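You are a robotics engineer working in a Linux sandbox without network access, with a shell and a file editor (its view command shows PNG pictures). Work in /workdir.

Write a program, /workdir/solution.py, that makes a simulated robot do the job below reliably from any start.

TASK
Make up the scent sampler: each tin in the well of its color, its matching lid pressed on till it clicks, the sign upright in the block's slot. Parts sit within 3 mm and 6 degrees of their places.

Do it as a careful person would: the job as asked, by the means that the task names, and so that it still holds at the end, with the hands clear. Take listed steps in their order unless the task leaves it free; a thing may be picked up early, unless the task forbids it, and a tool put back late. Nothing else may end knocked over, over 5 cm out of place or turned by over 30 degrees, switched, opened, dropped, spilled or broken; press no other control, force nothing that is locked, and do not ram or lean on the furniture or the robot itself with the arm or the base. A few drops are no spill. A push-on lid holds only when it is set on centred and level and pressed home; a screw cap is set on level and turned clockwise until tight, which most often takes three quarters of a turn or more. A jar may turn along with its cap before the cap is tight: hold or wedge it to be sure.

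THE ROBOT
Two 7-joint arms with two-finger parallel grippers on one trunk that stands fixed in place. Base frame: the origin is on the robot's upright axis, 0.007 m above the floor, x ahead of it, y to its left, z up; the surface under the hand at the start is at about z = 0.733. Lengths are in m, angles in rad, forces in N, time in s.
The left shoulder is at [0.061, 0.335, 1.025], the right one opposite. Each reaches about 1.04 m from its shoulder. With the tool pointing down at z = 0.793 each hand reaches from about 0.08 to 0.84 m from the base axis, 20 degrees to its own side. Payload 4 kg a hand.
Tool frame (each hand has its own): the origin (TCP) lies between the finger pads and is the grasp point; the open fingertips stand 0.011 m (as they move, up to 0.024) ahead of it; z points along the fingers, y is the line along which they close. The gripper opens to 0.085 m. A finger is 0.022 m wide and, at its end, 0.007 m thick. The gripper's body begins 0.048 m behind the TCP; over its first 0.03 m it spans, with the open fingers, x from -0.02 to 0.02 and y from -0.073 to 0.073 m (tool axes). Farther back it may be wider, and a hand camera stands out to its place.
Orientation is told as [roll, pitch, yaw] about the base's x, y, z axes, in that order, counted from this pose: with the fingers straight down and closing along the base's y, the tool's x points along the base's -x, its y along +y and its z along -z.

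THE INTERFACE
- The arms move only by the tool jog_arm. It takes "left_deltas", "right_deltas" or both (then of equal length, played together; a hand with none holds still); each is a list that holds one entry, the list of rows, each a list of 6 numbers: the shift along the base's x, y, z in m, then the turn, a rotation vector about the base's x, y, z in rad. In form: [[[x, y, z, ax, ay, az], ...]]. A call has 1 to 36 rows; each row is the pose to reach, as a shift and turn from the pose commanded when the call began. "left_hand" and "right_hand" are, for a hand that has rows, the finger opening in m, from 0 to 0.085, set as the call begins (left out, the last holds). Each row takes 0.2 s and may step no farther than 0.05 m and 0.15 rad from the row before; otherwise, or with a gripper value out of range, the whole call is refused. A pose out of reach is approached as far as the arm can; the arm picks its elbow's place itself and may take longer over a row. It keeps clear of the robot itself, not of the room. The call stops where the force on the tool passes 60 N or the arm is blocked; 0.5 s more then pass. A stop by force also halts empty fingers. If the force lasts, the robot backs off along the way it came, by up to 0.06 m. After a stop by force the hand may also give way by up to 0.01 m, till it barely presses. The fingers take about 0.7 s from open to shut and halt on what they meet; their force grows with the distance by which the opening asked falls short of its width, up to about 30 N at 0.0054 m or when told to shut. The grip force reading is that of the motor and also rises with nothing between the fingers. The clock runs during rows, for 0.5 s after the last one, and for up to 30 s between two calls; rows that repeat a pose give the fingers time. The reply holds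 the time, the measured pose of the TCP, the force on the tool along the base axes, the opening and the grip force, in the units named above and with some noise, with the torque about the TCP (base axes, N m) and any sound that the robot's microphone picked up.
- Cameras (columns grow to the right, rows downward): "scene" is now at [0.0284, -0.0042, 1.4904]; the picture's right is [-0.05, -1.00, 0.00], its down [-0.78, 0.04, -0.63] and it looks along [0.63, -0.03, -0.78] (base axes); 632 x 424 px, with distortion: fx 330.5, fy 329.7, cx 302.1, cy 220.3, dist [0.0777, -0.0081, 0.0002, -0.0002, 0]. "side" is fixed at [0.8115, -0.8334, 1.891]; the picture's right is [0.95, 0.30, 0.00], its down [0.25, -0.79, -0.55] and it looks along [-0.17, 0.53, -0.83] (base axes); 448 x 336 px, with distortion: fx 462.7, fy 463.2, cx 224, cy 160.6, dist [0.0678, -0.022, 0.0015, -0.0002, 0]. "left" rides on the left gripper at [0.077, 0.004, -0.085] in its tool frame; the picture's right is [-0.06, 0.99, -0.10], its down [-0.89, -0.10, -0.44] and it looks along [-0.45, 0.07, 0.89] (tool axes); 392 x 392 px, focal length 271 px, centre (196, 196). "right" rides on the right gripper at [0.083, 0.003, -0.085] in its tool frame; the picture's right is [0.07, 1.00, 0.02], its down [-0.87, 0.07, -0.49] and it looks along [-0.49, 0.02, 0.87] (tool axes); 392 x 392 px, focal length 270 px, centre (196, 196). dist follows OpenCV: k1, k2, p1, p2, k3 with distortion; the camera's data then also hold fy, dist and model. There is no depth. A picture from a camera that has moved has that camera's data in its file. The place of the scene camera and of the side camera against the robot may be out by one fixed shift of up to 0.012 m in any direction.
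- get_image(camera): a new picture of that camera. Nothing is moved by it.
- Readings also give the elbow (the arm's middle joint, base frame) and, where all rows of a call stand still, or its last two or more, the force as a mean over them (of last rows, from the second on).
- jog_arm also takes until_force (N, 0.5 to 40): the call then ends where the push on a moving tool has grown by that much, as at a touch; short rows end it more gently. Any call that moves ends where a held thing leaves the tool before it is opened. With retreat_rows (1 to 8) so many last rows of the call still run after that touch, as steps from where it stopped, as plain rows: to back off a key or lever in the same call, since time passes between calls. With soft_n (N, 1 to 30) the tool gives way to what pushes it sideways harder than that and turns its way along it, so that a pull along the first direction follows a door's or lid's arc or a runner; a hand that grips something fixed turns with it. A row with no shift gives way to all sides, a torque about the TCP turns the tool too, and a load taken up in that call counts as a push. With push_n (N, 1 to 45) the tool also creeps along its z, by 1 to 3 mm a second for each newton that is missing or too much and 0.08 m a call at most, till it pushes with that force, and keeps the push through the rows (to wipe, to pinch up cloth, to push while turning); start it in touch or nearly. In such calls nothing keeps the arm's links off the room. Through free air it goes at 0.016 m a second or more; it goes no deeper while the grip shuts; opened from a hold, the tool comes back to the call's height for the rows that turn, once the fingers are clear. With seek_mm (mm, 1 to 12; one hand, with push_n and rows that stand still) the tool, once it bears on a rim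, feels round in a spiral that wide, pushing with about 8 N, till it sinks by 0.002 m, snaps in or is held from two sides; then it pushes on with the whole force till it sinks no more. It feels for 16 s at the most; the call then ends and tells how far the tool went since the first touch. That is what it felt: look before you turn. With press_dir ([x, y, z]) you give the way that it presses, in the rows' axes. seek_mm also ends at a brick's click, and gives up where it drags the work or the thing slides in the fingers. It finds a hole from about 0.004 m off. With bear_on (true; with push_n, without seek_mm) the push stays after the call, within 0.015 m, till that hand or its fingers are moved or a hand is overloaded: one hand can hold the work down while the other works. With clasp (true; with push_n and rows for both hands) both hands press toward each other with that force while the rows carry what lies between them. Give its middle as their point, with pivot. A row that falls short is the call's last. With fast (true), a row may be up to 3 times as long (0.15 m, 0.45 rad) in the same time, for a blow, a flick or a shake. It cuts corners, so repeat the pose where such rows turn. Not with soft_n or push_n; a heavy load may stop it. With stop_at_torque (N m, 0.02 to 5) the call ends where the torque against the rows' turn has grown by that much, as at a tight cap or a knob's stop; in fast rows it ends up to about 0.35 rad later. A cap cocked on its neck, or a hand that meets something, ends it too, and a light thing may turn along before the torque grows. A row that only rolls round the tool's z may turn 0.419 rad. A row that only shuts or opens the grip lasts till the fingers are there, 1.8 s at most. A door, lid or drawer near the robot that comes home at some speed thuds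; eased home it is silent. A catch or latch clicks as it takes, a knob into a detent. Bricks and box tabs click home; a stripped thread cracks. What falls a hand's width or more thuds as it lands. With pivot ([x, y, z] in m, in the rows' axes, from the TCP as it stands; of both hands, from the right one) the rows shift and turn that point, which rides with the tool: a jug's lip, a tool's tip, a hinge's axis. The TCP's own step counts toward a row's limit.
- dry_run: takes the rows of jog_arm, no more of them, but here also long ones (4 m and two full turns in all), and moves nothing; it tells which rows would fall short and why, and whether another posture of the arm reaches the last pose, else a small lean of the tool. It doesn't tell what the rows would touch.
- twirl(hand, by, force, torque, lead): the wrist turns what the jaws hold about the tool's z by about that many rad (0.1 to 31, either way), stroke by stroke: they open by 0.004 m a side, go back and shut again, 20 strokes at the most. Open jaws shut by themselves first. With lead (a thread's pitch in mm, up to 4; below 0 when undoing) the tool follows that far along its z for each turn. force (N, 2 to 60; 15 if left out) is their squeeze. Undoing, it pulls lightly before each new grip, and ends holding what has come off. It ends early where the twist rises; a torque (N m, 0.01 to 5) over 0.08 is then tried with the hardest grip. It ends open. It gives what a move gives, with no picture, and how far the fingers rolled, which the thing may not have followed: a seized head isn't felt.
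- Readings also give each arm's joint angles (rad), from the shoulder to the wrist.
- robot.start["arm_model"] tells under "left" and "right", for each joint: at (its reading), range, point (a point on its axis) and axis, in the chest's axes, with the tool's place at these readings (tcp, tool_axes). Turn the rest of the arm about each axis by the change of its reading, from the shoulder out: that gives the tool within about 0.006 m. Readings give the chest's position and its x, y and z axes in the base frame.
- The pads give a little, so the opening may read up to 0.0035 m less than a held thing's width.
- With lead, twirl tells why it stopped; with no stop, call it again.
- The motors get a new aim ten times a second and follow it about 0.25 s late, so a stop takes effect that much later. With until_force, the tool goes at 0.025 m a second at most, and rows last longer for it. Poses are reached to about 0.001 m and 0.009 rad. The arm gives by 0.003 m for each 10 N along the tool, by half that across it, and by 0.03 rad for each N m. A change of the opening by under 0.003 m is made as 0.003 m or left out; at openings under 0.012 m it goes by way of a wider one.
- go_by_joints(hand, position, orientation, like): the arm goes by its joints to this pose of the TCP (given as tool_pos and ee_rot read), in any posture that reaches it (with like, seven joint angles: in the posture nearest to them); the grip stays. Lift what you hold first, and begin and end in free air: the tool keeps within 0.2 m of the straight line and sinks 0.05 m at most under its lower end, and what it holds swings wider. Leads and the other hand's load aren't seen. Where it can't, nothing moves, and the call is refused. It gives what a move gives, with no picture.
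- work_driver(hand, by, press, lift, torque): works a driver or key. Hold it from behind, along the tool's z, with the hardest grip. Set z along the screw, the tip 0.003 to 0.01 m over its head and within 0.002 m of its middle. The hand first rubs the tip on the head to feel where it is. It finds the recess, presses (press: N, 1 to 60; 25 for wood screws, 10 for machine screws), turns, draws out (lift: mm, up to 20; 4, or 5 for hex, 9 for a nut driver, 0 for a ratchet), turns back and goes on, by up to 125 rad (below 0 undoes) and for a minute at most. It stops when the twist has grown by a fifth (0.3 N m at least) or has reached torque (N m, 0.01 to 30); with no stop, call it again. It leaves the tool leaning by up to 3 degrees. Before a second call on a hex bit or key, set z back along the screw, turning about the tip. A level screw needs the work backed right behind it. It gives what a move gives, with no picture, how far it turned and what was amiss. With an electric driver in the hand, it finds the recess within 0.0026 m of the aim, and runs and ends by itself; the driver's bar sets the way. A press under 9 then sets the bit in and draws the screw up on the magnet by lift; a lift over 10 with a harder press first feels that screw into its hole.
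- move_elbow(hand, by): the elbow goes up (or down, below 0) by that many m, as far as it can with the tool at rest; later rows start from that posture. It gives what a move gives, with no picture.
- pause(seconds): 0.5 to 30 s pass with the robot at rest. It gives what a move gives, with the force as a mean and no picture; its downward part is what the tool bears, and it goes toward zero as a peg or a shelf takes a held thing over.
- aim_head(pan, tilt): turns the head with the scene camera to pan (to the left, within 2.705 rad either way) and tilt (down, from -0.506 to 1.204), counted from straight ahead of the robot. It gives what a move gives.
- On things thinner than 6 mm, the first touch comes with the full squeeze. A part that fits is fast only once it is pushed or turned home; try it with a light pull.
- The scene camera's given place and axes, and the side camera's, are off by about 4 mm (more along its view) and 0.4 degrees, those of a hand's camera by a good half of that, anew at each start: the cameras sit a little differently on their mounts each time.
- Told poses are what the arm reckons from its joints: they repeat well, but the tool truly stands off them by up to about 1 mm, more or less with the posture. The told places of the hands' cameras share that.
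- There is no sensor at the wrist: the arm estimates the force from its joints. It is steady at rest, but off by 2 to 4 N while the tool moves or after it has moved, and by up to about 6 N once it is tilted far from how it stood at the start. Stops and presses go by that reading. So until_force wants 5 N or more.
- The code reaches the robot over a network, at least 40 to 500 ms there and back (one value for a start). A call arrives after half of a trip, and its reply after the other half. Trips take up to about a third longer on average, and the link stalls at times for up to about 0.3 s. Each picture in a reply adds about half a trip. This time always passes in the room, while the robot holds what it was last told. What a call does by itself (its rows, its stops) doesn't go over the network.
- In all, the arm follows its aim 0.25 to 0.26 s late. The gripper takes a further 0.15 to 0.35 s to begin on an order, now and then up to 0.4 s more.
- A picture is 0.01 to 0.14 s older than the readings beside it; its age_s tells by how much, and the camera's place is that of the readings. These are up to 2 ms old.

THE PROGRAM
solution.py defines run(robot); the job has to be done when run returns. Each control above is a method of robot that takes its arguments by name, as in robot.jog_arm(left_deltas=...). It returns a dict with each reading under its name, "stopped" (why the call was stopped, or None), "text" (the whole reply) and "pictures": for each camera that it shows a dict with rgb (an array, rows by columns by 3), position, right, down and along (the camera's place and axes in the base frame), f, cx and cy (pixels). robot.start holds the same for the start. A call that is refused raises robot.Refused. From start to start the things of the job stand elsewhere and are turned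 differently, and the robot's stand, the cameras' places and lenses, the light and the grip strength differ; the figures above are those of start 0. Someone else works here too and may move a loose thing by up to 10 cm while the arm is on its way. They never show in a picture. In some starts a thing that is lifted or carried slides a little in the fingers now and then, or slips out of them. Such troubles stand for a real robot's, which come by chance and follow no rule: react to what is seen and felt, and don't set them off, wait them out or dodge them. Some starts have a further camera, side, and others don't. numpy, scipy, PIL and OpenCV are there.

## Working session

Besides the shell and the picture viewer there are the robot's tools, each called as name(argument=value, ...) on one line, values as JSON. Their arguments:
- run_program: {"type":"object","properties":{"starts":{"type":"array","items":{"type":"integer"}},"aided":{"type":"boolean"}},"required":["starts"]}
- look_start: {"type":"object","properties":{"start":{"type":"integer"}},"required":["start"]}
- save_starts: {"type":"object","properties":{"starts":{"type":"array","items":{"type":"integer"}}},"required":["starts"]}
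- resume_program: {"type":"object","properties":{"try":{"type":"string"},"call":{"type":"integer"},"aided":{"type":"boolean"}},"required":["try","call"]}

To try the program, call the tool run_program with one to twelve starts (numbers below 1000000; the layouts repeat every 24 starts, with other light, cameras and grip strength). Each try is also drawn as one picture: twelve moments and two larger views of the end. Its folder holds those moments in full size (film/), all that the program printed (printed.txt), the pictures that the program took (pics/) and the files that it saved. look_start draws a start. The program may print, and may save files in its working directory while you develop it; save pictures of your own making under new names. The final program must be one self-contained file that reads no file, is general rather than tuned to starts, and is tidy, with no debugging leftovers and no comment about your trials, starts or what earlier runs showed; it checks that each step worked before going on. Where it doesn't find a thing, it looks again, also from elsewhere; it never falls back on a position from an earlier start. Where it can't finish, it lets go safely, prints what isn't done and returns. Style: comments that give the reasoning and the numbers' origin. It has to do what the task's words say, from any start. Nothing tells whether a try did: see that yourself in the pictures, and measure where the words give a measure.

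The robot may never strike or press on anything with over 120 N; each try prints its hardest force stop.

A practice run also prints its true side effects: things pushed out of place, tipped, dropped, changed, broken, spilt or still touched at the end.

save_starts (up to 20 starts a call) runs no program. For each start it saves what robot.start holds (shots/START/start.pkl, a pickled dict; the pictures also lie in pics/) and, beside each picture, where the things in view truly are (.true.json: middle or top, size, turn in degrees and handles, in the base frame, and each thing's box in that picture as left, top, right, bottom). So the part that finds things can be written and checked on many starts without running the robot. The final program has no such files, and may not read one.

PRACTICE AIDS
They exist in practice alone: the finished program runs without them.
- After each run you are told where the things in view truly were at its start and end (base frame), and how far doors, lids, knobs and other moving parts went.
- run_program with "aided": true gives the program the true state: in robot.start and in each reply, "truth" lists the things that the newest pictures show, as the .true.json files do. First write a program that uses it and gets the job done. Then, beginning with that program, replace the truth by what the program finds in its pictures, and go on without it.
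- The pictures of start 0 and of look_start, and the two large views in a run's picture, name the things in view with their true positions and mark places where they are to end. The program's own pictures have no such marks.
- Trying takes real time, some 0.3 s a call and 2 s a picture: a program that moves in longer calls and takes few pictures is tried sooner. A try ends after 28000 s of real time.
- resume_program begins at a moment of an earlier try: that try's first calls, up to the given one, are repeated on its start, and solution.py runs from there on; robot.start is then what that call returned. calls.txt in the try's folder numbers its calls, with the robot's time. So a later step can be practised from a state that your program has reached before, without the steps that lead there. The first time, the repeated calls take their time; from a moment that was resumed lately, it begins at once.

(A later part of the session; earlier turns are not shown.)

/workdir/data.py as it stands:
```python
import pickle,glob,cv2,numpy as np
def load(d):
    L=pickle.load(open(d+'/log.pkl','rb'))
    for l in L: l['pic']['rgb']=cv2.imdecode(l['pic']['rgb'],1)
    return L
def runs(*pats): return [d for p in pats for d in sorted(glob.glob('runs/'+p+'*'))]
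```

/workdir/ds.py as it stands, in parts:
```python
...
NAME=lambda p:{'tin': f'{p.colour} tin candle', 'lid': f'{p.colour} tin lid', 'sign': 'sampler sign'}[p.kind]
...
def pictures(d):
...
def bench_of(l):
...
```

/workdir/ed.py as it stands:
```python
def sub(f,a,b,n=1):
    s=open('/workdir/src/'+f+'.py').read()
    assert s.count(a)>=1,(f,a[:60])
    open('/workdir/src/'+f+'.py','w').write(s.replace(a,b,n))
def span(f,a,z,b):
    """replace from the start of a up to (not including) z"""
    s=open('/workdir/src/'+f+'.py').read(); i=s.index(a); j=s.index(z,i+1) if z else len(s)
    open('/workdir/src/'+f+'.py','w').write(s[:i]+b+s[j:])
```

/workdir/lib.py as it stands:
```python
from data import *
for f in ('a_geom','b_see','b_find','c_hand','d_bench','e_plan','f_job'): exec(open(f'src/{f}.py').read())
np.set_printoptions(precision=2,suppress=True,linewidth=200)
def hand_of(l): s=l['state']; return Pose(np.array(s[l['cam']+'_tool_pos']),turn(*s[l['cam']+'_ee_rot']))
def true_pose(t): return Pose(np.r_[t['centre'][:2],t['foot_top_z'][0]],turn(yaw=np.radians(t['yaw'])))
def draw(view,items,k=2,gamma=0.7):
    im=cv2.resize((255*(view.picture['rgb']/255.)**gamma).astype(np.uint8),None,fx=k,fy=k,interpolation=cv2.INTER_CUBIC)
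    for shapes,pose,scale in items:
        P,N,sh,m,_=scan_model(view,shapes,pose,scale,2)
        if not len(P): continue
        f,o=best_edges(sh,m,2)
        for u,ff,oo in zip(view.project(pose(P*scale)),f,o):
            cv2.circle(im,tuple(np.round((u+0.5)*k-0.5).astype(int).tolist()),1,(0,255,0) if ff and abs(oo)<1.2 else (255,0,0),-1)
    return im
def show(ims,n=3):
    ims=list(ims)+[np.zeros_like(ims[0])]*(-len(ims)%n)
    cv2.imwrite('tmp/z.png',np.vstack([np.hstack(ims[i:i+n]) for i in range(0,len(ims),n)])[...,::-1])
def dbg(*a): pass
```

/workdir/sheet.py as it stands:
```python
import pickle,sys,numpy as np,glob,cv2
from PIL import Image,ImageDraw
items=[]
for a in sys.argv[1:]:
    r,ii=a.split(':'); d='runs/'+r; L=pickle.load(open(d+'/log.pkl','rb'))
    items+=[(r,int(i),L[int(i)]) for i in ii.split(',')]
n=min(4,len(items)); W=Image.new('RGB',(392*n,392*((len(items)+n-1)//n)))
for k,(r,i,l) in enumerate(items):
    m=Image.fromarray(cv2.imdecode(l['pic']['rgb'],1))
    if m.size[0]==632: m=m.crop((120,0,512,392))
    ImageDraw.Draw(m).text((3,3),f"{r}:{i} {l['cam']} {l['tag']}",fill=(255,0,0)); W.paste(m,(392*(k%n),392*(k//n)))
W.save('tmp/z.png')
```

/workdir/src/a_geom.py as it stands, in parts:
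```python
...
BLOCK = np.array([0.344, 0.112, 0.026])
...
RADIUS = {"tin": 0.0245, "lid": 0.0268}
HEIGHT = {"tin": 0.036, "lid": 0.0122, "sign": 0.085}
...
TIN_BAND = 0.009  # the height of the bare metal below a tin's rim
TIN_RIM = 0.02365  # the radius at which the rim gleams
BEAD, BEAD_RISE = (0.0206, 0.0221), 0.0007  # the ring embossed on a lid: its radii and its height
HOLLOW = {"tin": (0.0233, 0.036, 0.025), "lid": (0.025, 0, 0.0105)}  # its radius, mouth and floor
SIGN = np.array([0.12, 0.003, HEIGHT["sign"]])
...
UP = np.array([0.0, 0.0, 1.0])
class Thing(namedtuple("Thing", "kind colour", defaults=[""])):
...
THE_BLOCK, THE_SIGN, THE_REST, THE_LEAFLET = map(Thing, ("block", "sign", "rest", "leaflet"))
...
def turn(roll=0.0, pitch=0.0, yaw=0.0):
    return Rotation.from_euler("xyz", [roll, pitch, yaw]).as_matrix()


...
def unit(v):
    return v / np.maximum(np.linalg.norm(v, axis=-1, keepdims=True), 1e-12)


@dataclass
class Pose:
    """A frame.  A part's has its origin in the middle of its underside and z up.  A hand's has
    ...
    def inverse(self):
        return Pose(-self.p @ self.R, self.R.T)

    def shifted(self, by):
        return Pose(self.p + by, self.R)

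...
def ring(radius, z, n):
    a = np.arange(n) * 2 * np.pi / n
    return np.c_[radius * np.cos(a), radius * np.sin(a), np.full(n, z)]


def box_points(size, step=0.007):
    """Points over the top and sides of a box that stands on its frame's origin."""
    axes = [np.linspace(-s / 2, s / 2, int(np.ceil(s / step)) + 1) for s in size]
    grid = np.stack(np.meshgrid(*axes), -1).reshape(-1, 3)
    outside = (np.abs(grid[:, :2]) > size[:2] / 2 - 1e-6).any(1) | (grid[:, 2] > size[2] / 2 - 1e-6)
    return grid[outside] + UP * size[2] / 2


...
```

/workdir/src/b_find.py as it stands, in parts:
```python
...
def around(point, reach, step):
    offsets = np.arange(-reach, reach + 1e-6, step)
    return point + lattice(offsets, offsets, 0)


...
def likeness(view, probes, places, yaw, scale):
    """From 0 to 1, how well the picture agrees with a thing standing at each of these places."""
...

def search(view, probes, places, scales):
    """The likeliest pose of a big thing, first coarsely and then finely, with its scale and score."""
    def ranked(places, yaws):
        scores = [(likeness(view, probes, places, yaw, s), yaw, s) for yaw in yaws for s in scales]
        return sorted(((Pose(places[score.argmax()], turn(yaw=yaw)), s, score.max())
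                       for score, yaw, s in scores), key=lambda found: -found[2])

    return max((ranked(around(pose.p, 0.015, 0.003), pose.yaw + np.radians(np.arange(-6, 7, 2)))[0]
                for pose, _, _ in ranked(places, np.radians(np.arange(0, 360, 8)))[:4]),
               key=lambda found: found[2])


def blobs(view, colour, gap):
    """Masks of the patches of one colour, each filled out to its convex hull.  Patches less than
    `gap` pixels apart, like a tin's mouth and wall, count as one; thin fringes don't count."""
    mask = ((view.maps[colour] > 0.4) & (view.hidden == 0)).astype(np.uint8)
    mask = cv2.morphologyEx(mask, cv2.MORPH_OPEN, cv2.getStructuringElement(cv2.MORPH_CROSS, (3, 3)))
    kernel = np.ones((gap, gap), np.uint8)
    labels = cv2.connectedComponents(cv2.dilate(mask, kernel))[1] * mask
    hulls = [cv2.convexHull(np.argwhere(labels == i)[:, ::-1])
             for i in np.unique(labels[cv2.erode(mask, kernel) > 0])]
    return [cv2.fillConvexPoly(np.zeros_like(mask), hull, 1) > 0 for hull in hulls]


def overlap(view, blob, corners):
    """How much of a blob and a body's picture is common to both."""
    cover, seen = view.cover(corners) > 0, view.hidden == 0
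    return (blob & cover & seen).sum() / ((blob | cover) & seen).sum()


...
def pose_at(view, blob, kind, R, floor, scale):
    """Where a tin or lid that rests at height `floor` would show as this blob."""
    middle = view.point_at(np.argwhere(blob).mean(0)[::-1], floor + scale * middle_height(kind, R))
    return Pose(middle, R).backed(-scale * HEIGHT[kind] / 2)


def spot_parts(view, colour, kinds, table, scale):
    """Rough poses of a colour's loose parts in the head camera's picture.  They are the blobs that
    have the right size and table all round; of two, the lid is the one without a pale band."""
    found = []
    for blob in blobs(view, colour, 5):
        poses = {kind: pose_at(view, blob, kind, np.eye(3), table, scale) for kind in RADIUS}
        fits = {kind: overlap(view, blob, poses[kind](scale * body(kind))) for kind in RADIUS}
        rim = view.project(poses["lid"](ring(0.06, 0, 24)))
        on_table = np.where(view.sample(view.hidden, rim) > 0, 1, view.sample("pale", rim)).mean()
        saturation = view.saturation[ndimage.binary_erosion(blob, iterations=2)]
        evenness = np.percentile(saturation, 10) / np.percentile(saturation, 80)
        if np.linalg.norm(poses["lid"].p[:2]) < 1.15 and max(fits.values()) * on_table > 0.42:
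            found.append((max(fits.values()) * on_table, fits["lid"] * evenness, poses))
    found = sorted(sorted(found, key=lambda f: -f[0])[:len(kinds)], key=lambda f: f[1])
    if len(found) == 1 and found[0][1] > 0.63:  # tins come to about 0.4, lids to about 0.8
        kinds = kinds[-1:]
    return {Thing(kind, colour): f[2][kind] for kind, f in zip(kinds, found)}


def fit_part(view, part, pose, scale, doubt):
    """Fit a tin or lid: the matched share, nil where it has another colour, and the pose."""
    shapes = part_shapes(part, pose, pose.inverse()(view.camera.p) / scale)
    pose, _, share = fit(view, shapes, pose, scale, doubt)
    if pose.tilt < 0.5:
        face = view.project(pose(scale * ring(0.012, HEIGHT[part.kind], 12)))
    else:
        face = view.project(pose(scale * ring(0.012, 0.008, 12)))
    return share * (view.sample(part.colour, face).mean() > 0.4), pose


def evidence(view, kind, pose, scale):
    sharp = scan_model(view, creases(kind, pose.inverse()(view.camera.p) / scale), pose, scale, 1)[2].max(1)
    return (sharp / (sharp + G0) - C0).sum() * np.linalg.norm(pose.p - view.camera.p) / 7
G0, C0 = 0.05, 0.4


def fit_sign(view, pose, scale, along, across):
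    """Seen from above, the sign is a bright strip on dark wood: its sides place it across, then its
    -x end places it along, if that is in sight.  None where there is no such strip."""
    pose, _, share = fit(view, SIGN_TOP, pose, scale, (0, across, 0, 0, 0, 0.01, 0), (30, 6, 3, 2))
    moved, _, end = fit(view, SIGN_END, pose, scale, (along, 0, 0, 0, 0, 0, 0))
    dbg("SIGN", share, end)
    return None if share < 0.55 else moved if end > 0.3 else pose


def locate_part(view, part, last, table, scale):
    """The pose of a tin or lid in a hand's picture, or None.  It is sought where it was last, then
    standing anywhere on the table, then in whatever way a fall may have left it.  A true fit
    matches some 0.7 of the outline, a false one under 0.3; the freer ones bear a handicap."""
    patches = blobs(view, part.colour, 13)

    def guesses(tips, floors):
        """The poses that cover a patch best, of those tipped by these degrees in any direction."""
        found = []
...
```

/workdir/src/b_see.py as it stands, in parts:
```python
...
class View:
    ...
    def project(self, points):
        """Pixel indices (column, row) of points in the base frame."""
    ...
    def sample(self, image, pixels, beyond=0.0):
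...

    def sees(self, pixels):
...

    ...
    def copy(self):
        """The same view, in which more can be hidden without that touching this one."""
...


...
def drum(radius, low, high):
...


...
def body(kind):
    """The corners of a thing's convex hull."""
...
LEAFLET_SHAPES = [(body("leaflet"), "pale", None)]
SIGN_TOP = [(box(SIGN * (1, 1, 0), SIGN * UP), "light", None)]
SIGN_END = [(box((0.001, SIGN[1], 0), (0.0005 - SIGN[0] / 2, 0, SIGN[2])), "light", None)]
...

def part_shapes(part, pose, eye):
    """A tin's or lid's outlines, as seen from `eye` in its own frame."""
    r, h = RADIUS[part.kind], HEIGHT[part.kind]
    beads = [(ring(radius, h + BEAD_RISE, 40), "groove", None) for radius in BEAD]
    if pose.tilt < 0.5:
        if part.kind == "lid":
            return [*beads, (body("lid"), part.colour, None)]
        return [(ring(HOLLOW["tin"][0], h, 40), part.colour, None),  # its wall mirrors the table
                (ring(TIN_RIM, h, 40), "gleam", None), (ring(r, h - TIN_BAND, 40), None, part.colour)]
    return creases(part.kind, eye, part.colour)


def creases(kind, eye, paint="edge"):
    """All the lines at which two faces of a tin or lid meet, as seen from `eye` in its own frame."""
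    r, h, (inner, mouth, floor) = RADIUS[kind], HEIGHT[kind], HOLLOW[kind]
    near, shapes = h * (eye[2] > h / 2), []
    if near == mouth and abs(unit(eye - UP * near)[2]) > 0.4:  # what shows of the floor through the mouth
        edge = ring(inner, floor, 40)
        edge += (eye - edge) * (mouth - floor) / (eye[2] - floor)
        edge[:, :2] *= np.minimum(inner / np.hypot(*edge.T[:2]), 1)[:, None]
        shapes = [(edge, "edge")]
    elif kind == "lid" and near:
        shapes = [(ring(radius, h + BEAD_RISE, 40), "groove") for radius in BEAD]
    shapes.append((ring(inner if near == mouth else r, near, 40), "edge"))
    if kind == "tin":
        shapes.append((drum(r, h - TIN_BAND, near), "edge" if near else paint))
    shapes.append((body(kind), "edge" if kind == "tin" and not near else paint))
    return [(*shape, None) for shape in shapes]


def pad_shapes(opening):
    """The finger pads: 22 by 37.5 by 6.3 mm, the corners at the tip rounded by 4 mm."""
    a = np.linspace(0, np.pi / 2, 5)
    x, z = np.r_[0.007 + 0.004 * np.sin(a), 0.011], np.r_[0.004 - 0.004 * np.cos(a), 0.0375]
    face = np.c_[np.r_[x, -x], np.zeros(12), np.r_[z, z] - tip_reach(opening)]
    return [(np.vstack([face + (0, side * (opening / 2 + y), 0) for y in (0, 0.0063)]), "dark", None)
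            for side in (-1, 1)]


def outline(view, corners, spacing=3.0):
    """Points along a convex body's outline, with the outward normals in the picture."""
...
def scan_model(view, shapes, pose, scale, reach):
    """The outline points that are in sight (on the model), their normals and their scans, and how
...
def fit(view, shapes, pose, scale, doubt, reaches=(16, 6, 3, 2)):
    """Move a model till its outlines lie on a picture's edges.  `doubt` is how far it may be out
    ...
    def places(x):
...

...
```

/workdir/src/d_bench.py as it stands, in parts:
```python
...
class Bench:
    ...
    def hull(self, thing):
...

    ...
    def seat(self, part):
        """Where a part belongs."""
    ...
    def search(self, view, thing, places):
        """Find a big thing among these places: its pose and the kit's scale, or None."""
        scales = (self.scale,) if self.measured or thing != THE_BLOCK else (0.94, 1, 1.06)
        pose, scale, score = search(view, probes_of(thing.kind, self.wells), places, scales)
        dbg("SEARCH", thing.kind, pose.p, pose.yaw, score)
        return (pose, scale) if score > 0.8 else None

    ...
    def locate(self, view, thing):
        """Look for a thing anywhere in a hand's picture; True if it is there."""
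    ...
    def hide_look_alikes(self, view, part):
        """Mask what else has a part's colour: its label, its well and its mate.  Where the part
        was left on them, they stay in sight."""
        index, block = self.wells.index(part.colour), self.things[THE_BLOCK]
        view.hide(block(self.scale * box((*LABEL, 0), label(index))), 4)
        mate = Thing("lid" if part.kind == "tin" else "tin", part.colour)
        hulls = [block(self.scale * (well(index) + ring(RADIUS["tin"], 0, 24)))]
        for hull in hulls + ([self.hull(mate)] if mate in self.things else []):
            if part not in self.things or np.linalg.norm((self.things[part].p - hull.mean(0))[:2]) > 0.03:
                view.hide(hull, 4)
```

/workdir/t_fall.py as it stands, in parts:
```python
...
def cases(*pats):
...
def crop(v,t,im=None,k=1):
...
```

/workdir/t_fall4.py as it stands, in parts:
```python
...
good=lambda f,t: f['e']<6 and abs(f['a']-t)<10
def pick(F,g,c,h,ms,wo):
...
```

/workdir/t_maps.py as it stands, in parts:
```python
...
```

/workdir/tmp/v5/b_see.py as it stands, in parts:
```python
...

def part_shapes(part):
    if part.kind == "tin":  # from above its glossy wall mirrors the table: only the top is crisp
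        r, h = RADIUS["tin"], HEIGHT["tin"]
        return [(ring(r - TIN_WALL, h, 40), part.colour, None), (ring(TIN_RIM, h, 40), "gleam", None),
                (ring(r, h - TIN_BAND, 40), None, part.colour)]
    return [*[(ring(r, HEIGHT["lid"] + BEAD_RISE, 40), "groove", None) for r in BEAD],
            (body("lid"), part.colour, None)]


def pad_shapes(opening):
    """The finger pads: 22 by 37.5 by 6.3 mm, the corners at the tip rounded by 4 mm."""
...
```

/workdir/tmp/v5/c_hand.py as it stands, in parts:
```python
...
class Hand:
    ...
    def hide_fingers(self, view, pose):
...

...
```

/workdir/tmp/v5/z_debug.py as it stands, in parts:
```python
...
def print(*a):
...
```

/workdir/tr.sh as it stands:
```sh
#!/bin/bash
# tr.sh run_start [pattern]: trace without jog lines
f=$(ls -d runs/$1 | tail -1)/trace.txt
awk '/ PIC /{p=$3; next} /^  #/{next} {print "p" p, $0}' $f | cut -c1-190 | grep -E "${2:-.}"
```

View /workdir/tmp/z.png

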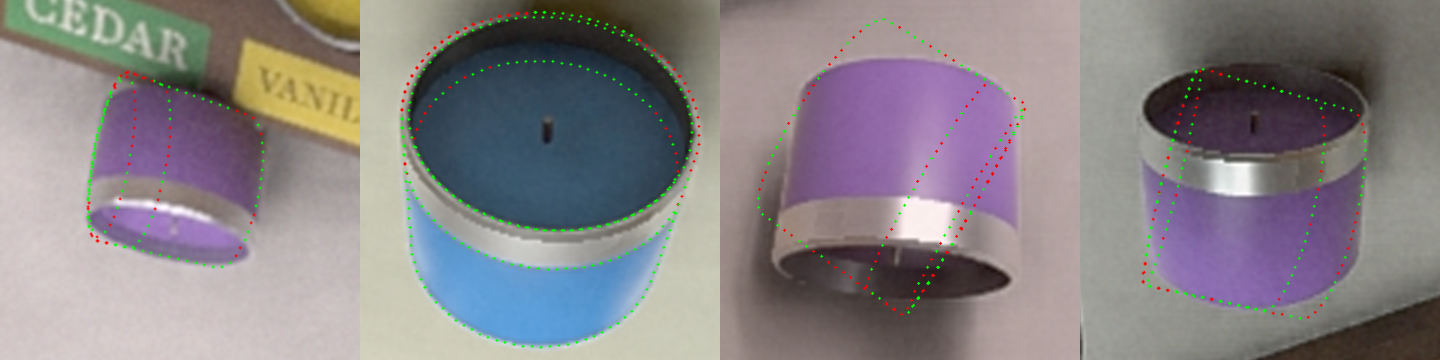

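```bash
cd /workdir && python3 - <<'E'
from ed import *
sub('a_geom','(0.0233, 0.036, 0.025)','(0.0233, 0.036, 0.0295)')
span('b_find','def fit_part','def fit_sign','''def fit_part(view, part, pose, scale, doubt):
    """Fit a tin or lid: the matched share, nil where its top has another colour, and the pose."""
    if pose.tilt > 0.5:
        shapes = creases(part.kind, pose.inverse()(view.camera.p) / scale, part.colour)
        pose, _, share = fit(view, shapes, pose, scale, doubt)
        return share, pose
    pose, _, share = fit(view, part_shapes(part), pose, scale, doubt)
    top = view.project(pose(scale * ring(0.012, HEIGHT[part.kind], 12)))
    return share * (view.sample(part.colour, top).mean() > 0.4), pose


def evidence(view, kind, pose, scale):
    """How much of the picture's edges a tin or lid in this pose explains, in lengths of its outline.
    A crease with no edge under it counts against it, and creases that coincide count as one."""
    shapes = [shape for shape in creases(kind, pose.inverse()(view.camera.p) / scale) if shape[1] == "edge"]
    points, _, sharpness, _, _ = scan_model(view, shapes, pose, scale, 1)
    pixels, sharp = view.project(pose(scale * points)), sharpness.max(1)
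    crowd = np.exp(-((pixels[:, None] - pixels) ** 2).sum(2) / 18).sum(1) / 2.5  # 1 along a lone line
    return ((sharp / (sharp + 0.1) - 0.4) / crowd).sum() / len(outline(view, pose(scale * body(kind)))[0])


''')
span('b_find','def locate_part',None,'''def guesses(view, part, tips, floors, scale):
    """Poses in which a tin or lid would show as one of the picture's patches of its colour: tipped by
    these degrees in any direction, and on that of these floors which suits the patch's size."""
    for blob, tip in product(blobs(view, part.colour, 13), np.radians(tips)):
        for yaw in np.linspace(0, 2 * np.pi, 1 + int(15 * np.sin(tip)), endpoint=False):
            poses = [pose_at(view, blob, part.kind, turn(0, tip, yaw), floor, scale) for floor in floors]
            common = [overlap(view, blob, pose(scale * body(part.kind))) for pose in poses]
            if max(common) > 0.45:
                yield poses[np.argmax(common)]


def locate_part(view, part, last, table, scale):
    """The pose of a tin or lid in a hand's picture, or None.  It is sought where it was last, then
    standing anywhere on the table, then in whatever way a fall may have left it.  A true fit
    matches some 0.7 of the outline, a false one under 0.3."""
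    def weigh(pose):
        return evidence(view, part.kind, pose, scale)

    def loose_fit(pose):
        return fit_part(view, part, pose, scale, (0.004, 0.004, 0.004, 0.12, 0.12, 0, 0))

    def likeliest(fits):
        return sorted((pose for share, pose in fits if share > 0.38 and weigh(pose) > 0.1
                       and pose(scale * body(part.kind))[:, 2].min() > table - 0.004), key=weigh)[-6:]

    level, fits = (0.005, 0.005, 0, 0, 0, 0, 0), []
    if last and last.tilt < 0.1:
        raised = last.p[2] > table + 0.006
        pose = Pose(np.r_[last.p[:2], last.p[2] if raised else table])
        fits.append(fit_part(view, part, pose, scale, (0.005, 0.005, 0.002 * raised, 0, 0, 0, 0)))
    if not fits or fits[0][0] < 0.55:
        fits += [fit_part(view, part, pose, scale, level) for pose in guesses(view, part, [0], [table], scale)]
    share, pose = max(fits, key=lambda found: found[0], default=(0, None))
    dbg("LOCATE", share, pose and weigh(pose), pose and weigh(pose @ flip(part.kind, scale)))
    if share > 0.55 and weigh(pose) + 0.05 > weigh(pose @ flip(part.kind, scale)):
        return pose
    for tip, doubt in ((90, (0, 0.006, 0.006, 0.2, 0, 0, 0)), (180, level)):
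        fits += [fit_part(view, part, pose, scale, doubt) for pose in guesses(view, part, [tip], [table], scale)]
    leaning = guesses(view, part, np.linspace(0, 180, 8), table + scale * np.array([0, BLOCK[2], 0.045]), scale)
    for _ in range(2):
        leaning = likeliest(map(loose_fit, [*leaning, last] if last else leaning))
    found = [(weigh(pose), pose) for pose in likeliest(fits)] + [(weigh(pose) - 0.1, pose) for pose in leaning]
    dbg("FALLEN", [(round(float(w), 2), int(np.degrees(q.tilt))) for w, q in sorted(found, key=lambda f: -f[0])[:4]])
    return max(found, key=lambda f: f[0], default=(0, None))[1]
''')
span('b_see','def part_shapes(part, pose, eye):','def creases','''def part_shapes(part):
    """A tin or lid that is the right way up."""
    if part.kind == "tin":  # from above its glossy wall mirrors the table: only the top is crisp
        r, h = RADIUS["tin"], HEIGHT["tin"]
        return [(ring(HOLLOW["tin"][0], h, 40), part.colour, None), (ring(TIN_RIM, h, 40), "gleam", None),
                (ring(r, h - TIN_BAND, 40), None, part.colour)]
    return [*BEAD_SHAPES, (body("lid"), part.colour, None)]


''')
span('b_see','        shapes = [(edge, "edge")]','def pad_shapes','''        shapes.append((edge, "edge", None))
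    elif kind == "lid" and near:
        shapes += BEAD_SHAPES
    shapes.append((ring(inner if near == mouth else r, near, 40), "edge", None))
    if kind == "tin":
        shapes.append((drum(r, h - TIN_BAND, near), "edge" if near else paint, None))
    return [*shapes, (body(kind), "edge" if kind == "tin" and not near else paint, None)]


''')
sub('b_see','''SIGN_TOP = [''','''BEAD_SHAPES = [(ring(radius, HEIGHT["lid"] + BEAD_RISE, 40), "groove", None) for radius in BEAD]
SIGN_TOP = [''')
sub('a_geom','''def box_points''','''def flip(kind, scale):
    """What turns a tin or lid upside down within the room that it takes up."""
    return Pose(UP * HEIGHT[kind] * scale, turn(pitch=np.pi))


def box_points''')
E
cat > t_fall2.py <<'E'
from t_fall import *
import lib,time
from multiprocessing import Pool
C=[c for c in cases(*sys.argv[2:]) if c[1].kind==sys.argv[1]]
def one(k):
    tag,p,t,b,mk=C[k]; v=mk()
    if v.sees(v.project(np.array(t['centre'])+ring(.024,0,16)@v.camera.R.T)).mean()<.9: return
    log=[]; lib.dbg=lambda *a: log.append(a[1:]); t0=time.time()
    del b.things[p]; b.hide_look_alikes(v,p)
    q=locate_part(v,p,None,b.table,b.scale); dt=time.time()-t0
    w=q and evidence(v,p.kind,q,b.scale)
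    if q and np.linalg.norm((q.p-b.seat(p).p)[:2])<.06:
        v=mk(); b.things[p]=q; b.hide_look_alikes(v,p); q=locate_part(v,p,q,b.table,b.scale)
    im=crop(v,t,draw(v,[(creases(p.kind,q.inverse()(v.camera.p)/b.scale),q,b.scale)] if q else []),2)
    e=np.linalg.norm(q(UP*HEIGHT[p.kind]*b.scale/2)-t['centre'])*1e3 if q else 0; a=np.degrees(q.tilt) if q else 0
    cv2.putText(im,f"{tag[9:]} {t['tilt']}>{a:.0f}",(1,10),0,.38,(255,0,0)); cv2.putText(im,f"{e:.0f}mm {w or 0:.2f} {len(log)}",(1,135),0,.38,(255,0,0))
    return ('none' if not q else 'ok' if e<5 and abs(a-t['tilt'])<10 else 'bad'),im,w,dt
R=[r for r in Pool(2).map(one,range(len(C)),1) if r]
print(Counter(r[0] for r in R),'ok evid',np.percentile([r[2] for r in R if r[0]=='ok'],[0,10,50]),'time',max(r[3] for r in R))
show([r[1] for r in R if r[0]!='ok'][:22],11)
E
sed -i 's/hull.mean(0))\[:2\]) > 0.03:/hull.mean(0))[:2]) > 0.046:/' src/d_bench.py
OMP_NUM_THREADS=1 python3 t_fall2.py tin 02; cp tmp/z.png tmp/z1.png;  OMP_NUM_THREADS=1 python3 t_fall2.py lid 02; python3 -c "
import cv2,numpy as np; cv2.imwrite('tmp/z.png',np.vstack([cv2.imread('tmp/z1.png'),cv2.imread('tmp/z.png')]))"
```

```text
Counter({'ok': 39, 'bad': 13, 'none': 4}) ok evid [0.18 0.23 0.37] time 4.501397609710693
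Counter({'ok': 62, 'bad': 20, 'none': 3}) ok evid [0.13 0.15 0.32] time 4.159175634384155
```

View /workdir/tmp/z.png

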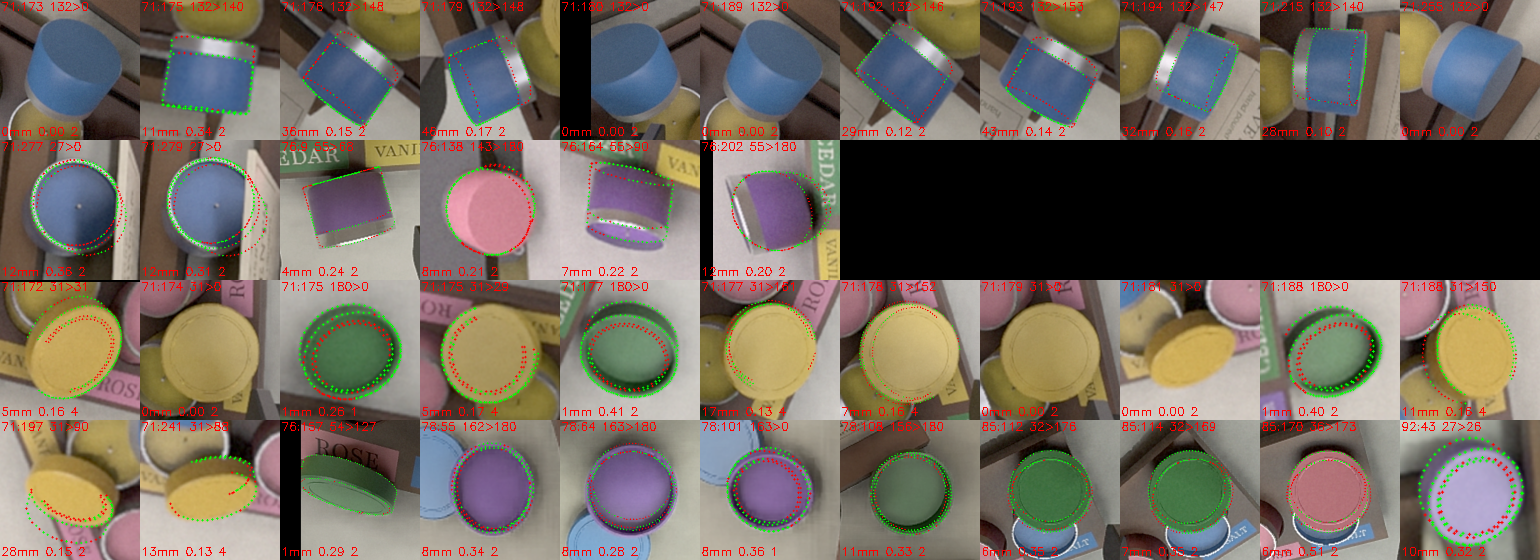

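```bash
cd /workdir && cat > t_hol.py <<'E'
from t_fall import *
from t_fall4 import R,good,pick
from multiprocessing import Pool
def feats(v,q,s):
    eye=q.inverse()(v.camera.p)/s; z=HEIGHT['lid']*(eye[2]>.006)
    px=v.project(q(s*np.array([ring(r,z,36) for r in (0.011,0.017,0.0235)])))
    ok=v.sees(px).all(0)
    if ok.mean()<.9: return
    L=np.log(v.sample(v.rgb.min(2),px)+.1); M=np.log(v.sample(v.rgb.mean(2),px)+.1)
    d=(L[1]-L[2])[ok]; e=(M[1]-M[2])[ok]; f=(M[0]-M[2])[ok]; g=(L[0]-L[2])[ok]
    return np.array([np.percentile(np.abs(d),65),np.percentile(np.abs(e),65),np.percentile(np.abs(f),65),np.percentile(np.abs(g),65),np.abs(f).mean(),np.percentile(f,75),np.percentile(g,75),abs(unit(eye)[2])])
def one(d):
    out=[]
    if not os.path.exists(d+'/log.pkl'): return out
    for i,l,h,pose,mk in pictures(d):
        if 'sampler block' not in l['T'] or 'sight_seat' in l['tag'] or i>70: continue
        b=bench_of(l); v=h.hide_fingers(mk(),pose)
        for p in b.things:
            if p.kind=='lid' and NAME(p) in l['fresh'] and l['T'][NAME(p)]['tilt']<3:
                sh,q=fit_part(v,p,Pose(b.things[p].p),b.scale,(0.003,0.003,0,0,0,0,0))
                if sh>.45 and (f:=feats(v,q,b.scale)) is not None: out.append(('up',f'{d[5:]}:{i} {p.colour}',f))
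    return out
X=sum(Pool(2).map(one,runs('010','011','012','018')),[])
C=[c for c in cases('02')]
for k,tag,kind,tilt,F in R:
    f=pick([x for x in F if good(x,tilt)],.1,.4,.1,.38,1)[1]
    if kind=='lid' and f:
        _,p,t,b,mk=C[k]
        if (x:=feats(mk(),Pose(*f['q']),b.scale)) is not None: X.append(('down' if tilt>90 else 'lean',tag,x))
for n in('up','lean','down'):
    A=np.array([x[2] for x in X if x[0]==n]); print(n,len(A)); print(np.percentile(A,[0,2,10,50] if n=='down' else [50,95,99,100],axis=0))
    Y=sorted([x for x in X if x[0]==n],key=lambda x:x[2][2]*(1 if n=='down' else -1))
    for y in Y[:3]: print('  ',y[1:])
E
OMP_NUM_THREADS=1 python3 t_hol.py
```

```text
up 953
[[0.04 0.03 0.05 0.07 0.04 0.04 0.06 0.9 ]
 [0.07 0.05 0.09 0.12 0.08 0.13 0.17 0.99]
 [0.09 0.07 0.13 0.17 0.1  0.17 0.21 1.  ]
 [0.12 0.1  0.21 0.22 0.24 0.29 0.29 1.  ]]
   ('010_start28:49 green', array([0.08, 0.08, 0.21, 0.22, 0.16, 0.29, 0.29, 0.9 ]))
   ('018_start65:28 green', array([ 0.08,  0.08,  0.16,  0.17,  0.11, -0.02, -0.03,  0.98]))
   ('012_start29:36 pink', array([0.12, 0.09, 0.15, 0.17, 0.09, 0.19, 0.23, 0.9 ]))
lean 34
[[0.04 0.03 0.04 0.05 0.04 0.02 0.03 0.73]
 [0.08 0.06 0.08 0.09 0.08 0.12 0.1  1.  ]
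 [0.1  0.08 0.11 0.11 0.09 0.14 0.12 1.  ]
 [0.11 0.09 0.12 0.12 0.1  0.14 0.12 1.  ]]
   ('021_start92:45', array([0.06, 0.09, 0.12, 0.09, 0.08, 0.14, 0.12, 0.78]))
   ('021_start92:70', array([0.04, 0.04, 0.09, 0.09, 0.07, 0.07, 0.06, 0.74]))
   ('021_start92:44', array([0.05, 0.06, 0.08, 0.07, 0.08, 0.11, 0.09, 0.83]))
down 43
[[0.21 0.22 0.24 0.22 0.26 0.25 0.25 0.54]
 [0.21 0.23 0.25 0.22 0.27 0.25 0.25 0.67]
 [0.39 0.32 0.32 0.31 0.33 0.43 0.42 0.74]
 [0.83 0.58 0.84 0.99 0.54 0.92 1.1  0.91]]
   ('021_start71:177', array([0.41, 0.41, 0.24, 0.22, 0.28, 0.45, 0.46, 0.82]))
   ('021_start78:57', array([0.32, 0.28, 0.26, 0.29, 0.26, 0.25, 0.28, 0.69]))
   ('021_start78:106', array([0.85, 0.68, 0.3 , 0.3 , 0.34, 0.64, 0.67, 0.73]))
```

```bash
cd /workdir && python3 - <<'E'
from ed import *
sub('b_find','''def fit_sign''','''def right_way_round(view, part, pose, scale):
    """Either way round, a tin or lid has much the same outline.  But a tin's band is bare, and a
    lid's top is even to a tenth in brightness, whereas its hollow side is shaded toward the wall."""
    eye = unit(pose.inverse()(view.camera.p))
    if part.kind == "tin":
        band = ring(RADIUS["tin"], HEIGHT["tin"] - TIN_BAND / 2, 36)
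        band = band[unit(band[:, :2]) @ eye[:2] > 0.7]
        return view.sample(part.colour, view.project(pose(scale * band))).sum() <= len(band) / 2
    pixels = view.project(pose([scale * ring(r, HEIGHT["lid"] * (eye[2] > 0), 36) for r in (0.017, 0.0235)]))
    inner, outer = np.log(view.sample(view.rgb.mean(2), pixels) + 0.1)[:, view.sees(pixels).all(0)]
    return (eye[2] < 0) == ((np.abs(inner - outer) > 0.16).sum() > 0.35 * max(len(inner), 24))


def fit_sign''')
span('b_find','def locate_part',None,'''def locate_part(view, part, last, table, scale):
    """The pose of a tin or lid in a hand's picture, or None.  It is sought where it was last, then
    standing anywhere on the table, then in whatever way a fall may have left it.  A true fit
    matches some 0.7 of the outline, a false one mostly under 0.3."""
    def fits(poses, doubt):
        for share, pose in (fit_part(view, part, pose, scale, doubt) for pose in poses):
            if (share > 0.38 and right_way_round(view, part, pose, scale)
                    and pose(scale * body(part.kind))[:, 2].min() > table - 0.004):
                yield share, pose

    def weighed(found, handicap=0.0):
        return ranked((evidence(view, part.kind, pose, scale) - handicap, pose) for _, pose in found)

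    level, found = (0.005, 0.005, 0, 0, 0, 0, 0), []
    if last and last.tilt < 0.1:
        raised = last.p[2] > table + 0.006
        found += fits([Pose(np.r_[last.p[:2], last.p[2] if raised else table])],
                      (0.005, 0.005, 0.002 * raised, 0, 0, 0, 0))
    if not found or found[0][0] < 0.55:
        found = ranked([*found, *fits(guesses(view, part, [0], [table], scale), level)])
    dbg("LOCATE", found and found[0][0])
    if found and found[0][0] >= 0.55:
        return found[0][1]
    for tip, doubt in ((90, (0, 0.006, 0.006, 0.2, 0, 0, 0)), (180, level)):
        found += fits(guesses(view, part, [tip], [table], scale), doubt)
    floors = table + scale * np.array([0, BLOCK[2], 0.045])  # the table, the block and the tins in it
    poses = [*guesses(view, part, np.linspace(0, 180, 8), floors, scale), *filter(None, [last])]
    for _ in range(2):  # free to lean, a model fits more easily, and so bears a handicap
        leaning = weighed(fits(poses, (0.004, 0.004, 0.004, 0.12, 0.12, 0, 0)), 0.05)
        poses = [pose for _, pose in leaning[:6]]
    found = ranked(weighed(found) + leaning)
    dbg("FALLEN", [(round(float(w), 2), int(np.degrees(q.tilt))) for w, q in found[:4]])
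    return found[0][1] if found and found[0][0] > 0 else None
''')
sub('a_geom','''@dataclass
class Pose''','''def ranked(scored):
    """Tuples that begin with a score, the highest first."""
    return sorted(scored, key=lambda item: -item[0])


@dataclass
class Pose''')
span('b_find','def search(view','def blobs','''def search(view, probes, places, scales):
    """The score, pose and scale of a big thing's likeliest place, sought coarsely and then finely."""
    def best(places, yaws):
        scores = [(likeness(view, probes, places, yaw, s), yaw, s) for yaw in yaws for s in scales]
        return ranked((score.max(), Pose(places[score.argmax()], turn(yaw=yaw)), s) for score, yaw, s in scores)

    return ranked(best(around(pose.p, 0.015, 0.003), pose.yaw + np.radians(np.arange(-6, 7, 2)))[0]
                  for _, pose, _ in best(places, np.radians(np.arange(0, 360, 8)))[:4])[0]


''')
sub('d_bench','pose, scale, score = search(','score, pose, scale = search(')
sub('b_find','sorted(sorted(found, key=lambda f: -f[0])[:len(kinds)]','sorted(ranked(found)[:len(kinds)]')
E
OMP_NUM_THREADS=1 python3 t_fall2.py tin 02; cp tmp/z.png tmp/z1.png;  OMP_NUM_THREADS=1 python3 t_fall2.py lid 02; python3 -c "
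import cv2,numpy as np; cv2.imwrite('tmp/z.png',np.vstack([cv2.imread('tmp/z1.png'),cv2.imread('tmp/z.png')]))"
```

```text
Counter({'ok': 40, 'bad': 12, 'none': 4}) ok evid [0.19 0.23 0.37] time 4.471168518066406
Counter({'ok': 74, 'bad': 10, 'none': 1}) ok evid [0.07 0.16 0.32] time 3.8743295669555664
```

View /workdir/tmp/z.png

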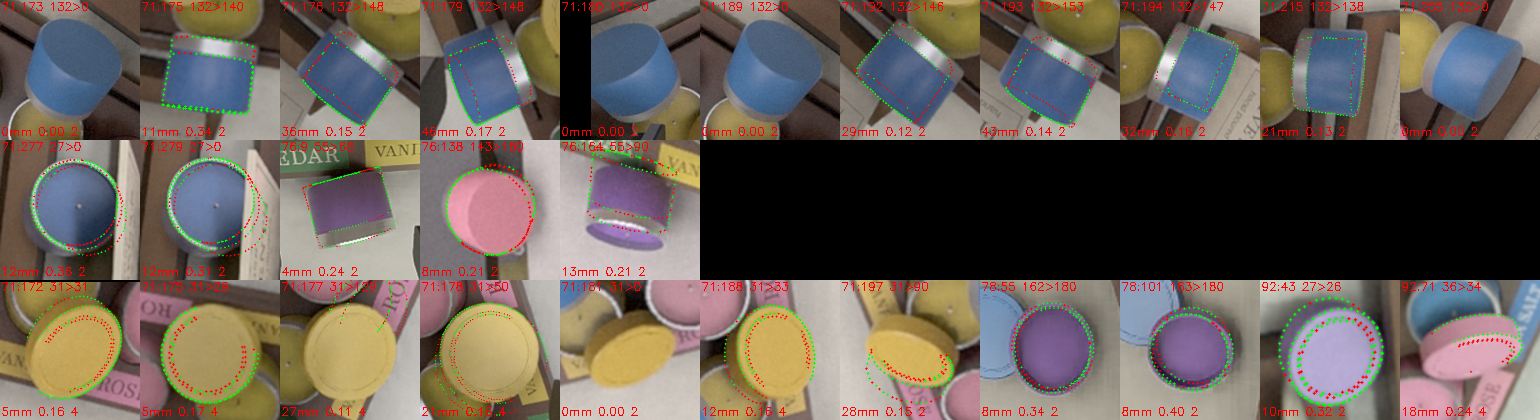

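```bash
cd /workdir && python3 - <<'E'
from ed import *
sub('b_find','''            common = [overlap(view, blob, pose(scale * body(part.kind))) for pose in poses]
''','''            bare = TIN_BAND * (part.kind == "tin" and unit(poses[0].inverse()(view.camera.p))[2] < 0.5)
            coloured = scale * drum(RADIUS[part.kind], 0, HEIGHT[part.kind] - bare)
            common = [overlap(view, blob, pose(coloured)) for pose in poses]
''')
E
cat > t_reg2.py <<'E'
import sys,os,lib,time
from ds import *
from multiprocessing import Pool
def one(d):
    out=[]; rng=np.random.default_rng(0)
    if not os.path.exists(d+'/log.pkl'): return out
    for i,l,h,pose,mk in pictures(d):
        if 'sampler block' not in l['T'] or 'sight_seat' in l['tag'] or i>70: continue
        v=h.hide_fingers(mk(),pose); b0=bench_of(l); tag=d[5:]+f':{i}'
        parts=[p for p in b0.things if p.kind in RADIUS]
        if any(l['T'][NAME(p)]['tilt']>8 for p in parts): continue
        for p in parts:
            b=bench_of(l); tp=b.things[p]; vis=v.sees(v.project(b.hull(p))).mean()*(v.camera.inverse()(tp.p)[2]>0)
            near=np.linalg.norm((tp.p-pose.p)[:2])<.04
            if p.kind=='tin' and Thing('lid',p.colour) in b.done or p in b.done and not near: continue
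            if not(near or vis==0 and rng.random()<.5 or 0<vis and rng.random()<.3): continue
            if 'leaflet' in l['T']: t=l['T']['leaflet']; b.things[THE_LEAFLET]=true_pose(t)@Pose(np.array([0,-t['size'][1]/2,0]))
            for q in parts: b.things[q]=b.things[q].shifted(np.r_[rng.normal(size=2)*(.001 if q in b.done else .003),0])
            b.done.discard(p); log=[]; lib.dbg=lambda *a: log.append(a)
            ok=b.locate(v.copy(),p); q=b.things[p]; e=np.linalg.norm(q.p-tp.p)*1e3
            out.append(('near' if near else 'out' if vis==0 else 'in' if vis>.95 else 'part', 'none' if not ok else 'ok' if e<4 and q.tilt<.1 else 'rough' if e<15 and q.tilt<.1 else 'tilted' if e<60 else 'false',tag,str(p),round(e),round(np.degrees(q.tilt)),round(vis,2),np.round(log[0][1],2),log[-1][1][:2] if len(log)>1 else ''))
    return out
R=sum(Pool(2).map(one,runs(*sys.argv[1:]),1),[])
print(sorted(Counter(r[:2] for r in R).items())); n=Counter()
for r in R:
    if r[1] in('tilted','false') or r[0]=='near' and r[1]!='ok':
        n[r[:2]]+=1
        if n[r[:2]]<9: print(*r)
E
time OMP_NUM_THREADS=1 timeout 570 python3 t_reg2.py 018 011
```

```text
multiprocessing.pool.RemoteTraceback: 
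"""
Traceback (most recent call last):
  File "/workdir/t_reg2.py", line 21, in one
    out.append(('near' if near else 'out' if vis==0 else 'in' if vis>.95 else 'part', 'none' if not ok else 'ok' if e<4 and q.tilt<.1 else 'rough' if e<15 and q.tilt<.1 else 'tilted' if e<60 else 'false',tag,str(p),round(e),round(np.degrees(q.tilt)),round(vis,2),np.round(log[0][1],2),log[-1][1][:2] if len(log)>1 else ''))
                                                                                                                                                                                                                                                                       ~~~~~~~~^^^^^^^^^^^^^
TypeError: unsupported operand type(s) for *: 'Pose' and 'float'
"""

The above exception was the direct cause of the following exception:

Traceback (most recent call last):
  File "/workdir/t_reg2.py", line 23, in <module>
    R=sum(Pool(2).map(one,runs(*sys.argv[1:]),1),[])
          ~~~~~~~~~~~^^^^^^^^^^^^^^^^^^^^^^^^^^^
TypeError: unsupported operand type(s) for *: 'Pose' and 'float'

real	0m56.952s
user	1m37.474s
sys	0m0.547s
```

```bash
cd /workdir && sed -i 's/dbg("LOCATE", found and found\[0\]\[0\])/dbg("LOCATE", found[0][0] if found else 0)/' src/b_find.py && time OMP_NUM_THREADS=1 timeout 570 python3 t_reg2.py 018 011 012
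```

```text
[(('in', 'ok'), 25), (('near', 'ok'), 878), (('near', 'tilted'), 4), (('out', 'false'), 2), (('out', 'none'), 1757), (('part', 'none'), 75), (('part', 'ok'), 73), (('part', 'rough'), 1), (('part', 'tilted'), 24)]
part tilted 018_start26:15 the pink tin 28 90 0.59 0 [(0.0, 89), (-0.01, 117)]
near tilted 018_start26:50 the yellow lid 11 62 1.0 0.52 [(0.37, 62), (0.36, 61)]
part tilted 018_start49:5 the blue tin 43 173 0.39 0 [(0.08, 173), (0.08, 174)]
part tilted 018_start49:12 the pink tin 37 180 0.42 0 [(0.06, 180), (0.02, 90)]
part tilted 018_start49:19 the yellow lid 48 52 0.29 0 [(0.02, 51), (-0.01, 49)]
part tilted 018_start56:7 the yellow tin 49 168 0.69 0 [(0.06, 167), (0.06, 167)]
part tilted 018_start58:8 the yellow tin 39 180 0.5 0 [(0.11, 180), (0.08, 173)]
part tilted 018_start65:11 the blue tin 40 180 0.38 0 [(0.09, 180), (0.05, 170)]
part tilted 018_start65:32 the blue lid 41 90 0.45 0 [(0.13, 89), (0.11, 89)]
near tilted 011_start26:62 the yellow lid 10 60 1.0 0.53 [(0.36, 59), (0.36, 58)]
near tilted 012_start26:64 the yellow lid 11 60 1.0 0.52 [(0.38, 60), (0.36, 59)]
out false 012_start5:30 the yellow lid 246 148 0.0 0 [(0.24, 148)]
out false 012_start5:31 the yellow lid 244 148 0.0 0 [(0.21, 148)]
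near tilted 012_start5:43 the pink lid 5 9 1.0 0.5 [(0.27, 9), (0.25, 0)]
real	2m56.722s
user	5m46.130s
sys	0m1.064s
```

```bash
cd /workdir && python3 t_maps.py 018_start26:50 012_start5:30 && python3 -c "
import cv2,numpy as np; a=cv2.imread('tmp/z.png')[:,:784]; cv2.imwrite('tmp/z.png',np.hstack([a[:392],a[392:]]))"
```

```text
(no output)
```

View /workdir/tmp/z.png

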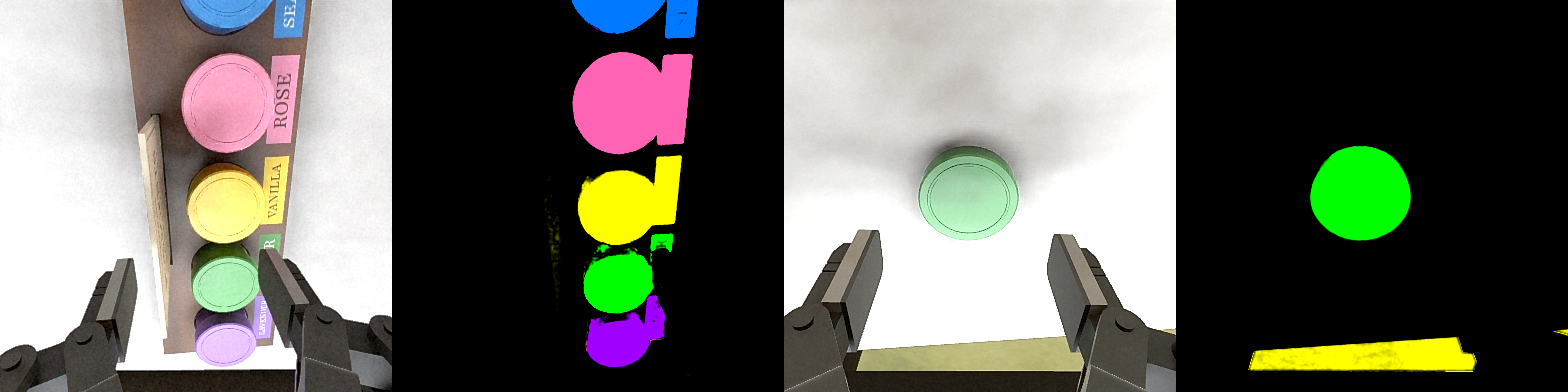

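```bash
cd /workdir && python3 - <<'E'
from ed import *
span('b_find','    level, found = (0.005','    for tip, doubt in ((90','''    level, found = (0.005, 0.005, 0, 0, 0, 0, 0), []
    if last and last.tilt < 0.1:
        raised = last.p[2] > table + 0.006
        found += fits([Pose(np.r_[last.p[:2], last.p[2] if raised else table])],
                      (0.005, 0.005, 0.002 * raised, 0, 0, 0, 0))
        dbg("UNMOVED", found[0][0] if found else 0)
        if found and found[0][0] > (0.44 if raised else 0.52):  # on its tin, a lid shows less outline
            return found[0][1]
    found = ranked([*found, *fits(guesses(view, part, [0], [table], scale), level)])
    dbg("MOVED", found[0][0] if found else 0)
    if found and found[0][0] > 0.55:
        return found[0][1]
''')
sub('b_find','found[0][0] > 0 else None','found[0][0] > 0.1 else None')
E
./tr.sh 021_start72 | sed -n '/DROP the blue lid/,$p' | sed 's/the //; s/\(\.[0-9]\)[0-9]*\([],]\)/\1\2/g' | grep -v 'LOCATE [um]' | head -32; grep -n "stopped\|fell short" runs/021_start72/trace.txt | grep -v touch | head -5 | cut -c1-250
```

```text
p137 PRINT Trouble: DROP blue lid 3/5 at [239, 108, 6] tilt 0
p137 PLAN blue lid right 1.15 [0.0, 5.0, 120.0] [0.0, 5.0, 121.0] True
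p138 LOCATE fallen 0.38
p138 FIND blue lid
p139 LOCATE fallen 0.38
p140 SEARCH block [0.6, -0.1, 0.7] -1.571 0.947
p140 SEARCH leaflet [0.9, -0.0, 0.7] -1.501 0.952
p140 SEARCH rest [0.8, -0.1, 0.7] -1.676 0.997
p141 LOCATE fallen 0.38
p142 LOCATE fallen 0.38
p143 LOCATE fallen 0.38
p144 LOCATE fallen 0.38
p145 LOCATE fallen 0.38
p146 LOCATE fallen 0.414
p146 PLAN blue lid right 2.43 [-4.0, -3.0, -62.0] [0.0, 30.0, 91.0] True
p147 LOCATE fallen 0.38
p147 FIND blue lid
p148 LOCATE fallen 0.38
p149 SEARCH block [0.6, -0.1, 0.7] -1.571 0.947
p149 SEARCH leaflet [0.9, -0.0, 0.7] -1.466 0.952
p149 SEARCH rest [0.8, -0.1, 0.7] -1.676 0.998
p150 LOCATE fallen 0.38
p151 LOCATE fallen 0.38
p152 LOCATE fallen 0.38
p153 LOCATE fallen 0.38
p154 LOCATE fallen 0.385
p154 PLAN blue lid right 2.37 [-10.0, -11.0, -64.0] [0.0, 20.0, 136.0] True
p155 LOCATE fallen 0.38
p155 FIND blue lid
p156 LOCATE fallen 0.416
p156 PLAN blue lid right 2.14 [8.0, 21.0, 123.0] [0.0, -5.0, -59.0] True
p157 LOCATE fallen 0.38
```

```bash
cd /workdir && python3 sheet.py 021_start72:137,139,146,156; python3 - <<'E'
from data import *
L=load('runs/021_start72'); last=None
for i,l in enumerate(L):
    x=[(l['T'][n]['centre'],l['T'][n]['tilt']) for n in('blue tin lid','sampler block','sampler sign','pink tin candle')]
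    if i>130 and x!=last: print(i,l['tag'][13:50],x)
    last=x
E
./tr.sh 021_start72 | sed 's/the //; s/\(\.[0-9]\)[0-9]*\([],]\)/\1\2/g' | tail -32 | head -22
```

```text
p235 HELD blue lid [0.0, 0.0, -0.2] 0.565 ERR [-141.7, 122.5, 115.1] tilt 0
p235 BLOCK [0.0, 0.0, 0.1] 0.0 0.0
p235 FIND block
p236 SEARCH block [0.6, -0.1, 0.7] -1.571 0.752
p236 PRINT Trouble: block is nowhere to be seen
p236 PLAN sign right 3.29 [11.0, -0.0, -96.0] [0.0, -0.0, 91.0] True
p237 SIGN 0.545 0.5
p237 REST [0.8, -0.1, 0.7] -1.713 0.612
p237 SEARCH rest [0.8, -0.1, 0.7] -1.71 0.927
p237 SIGN 0.545 0.5
p237 REST [0.8, -0.1, 0.7] -1.713 0.619
p237 FIND sign
p238 SIGN 0.712 0.0
p238 REST [0.8, -0.1, 0.7] -1.714 0.645
p238 PLAN sign right 3.03 [9.0, 10.0, -97.0] [0.0, 10.0, -89.0] True
p239 SIGN 0.664 0.583
p239 REST [0.8, -0.1, 0.7] -1.714 0.671
p239 SEEN sign [1.7, -0.7, 0.0] 0.0 ERR [0.0, -0.2, -0.1] tilt 0
p239 PLAN sign right 2.98 [9.0, 10.0, -97.0] [0.0, 10.0, -89.0] True
p240 SIGN 0.6 0.542
p240 REST [0.8, -0.1, 0.7] -1.713 0.652
p240 SEEN sign [-0.1, -0.2, 0.0] 0.0 ERR [-0.1, -0.5, -0.1] tilt 0
```

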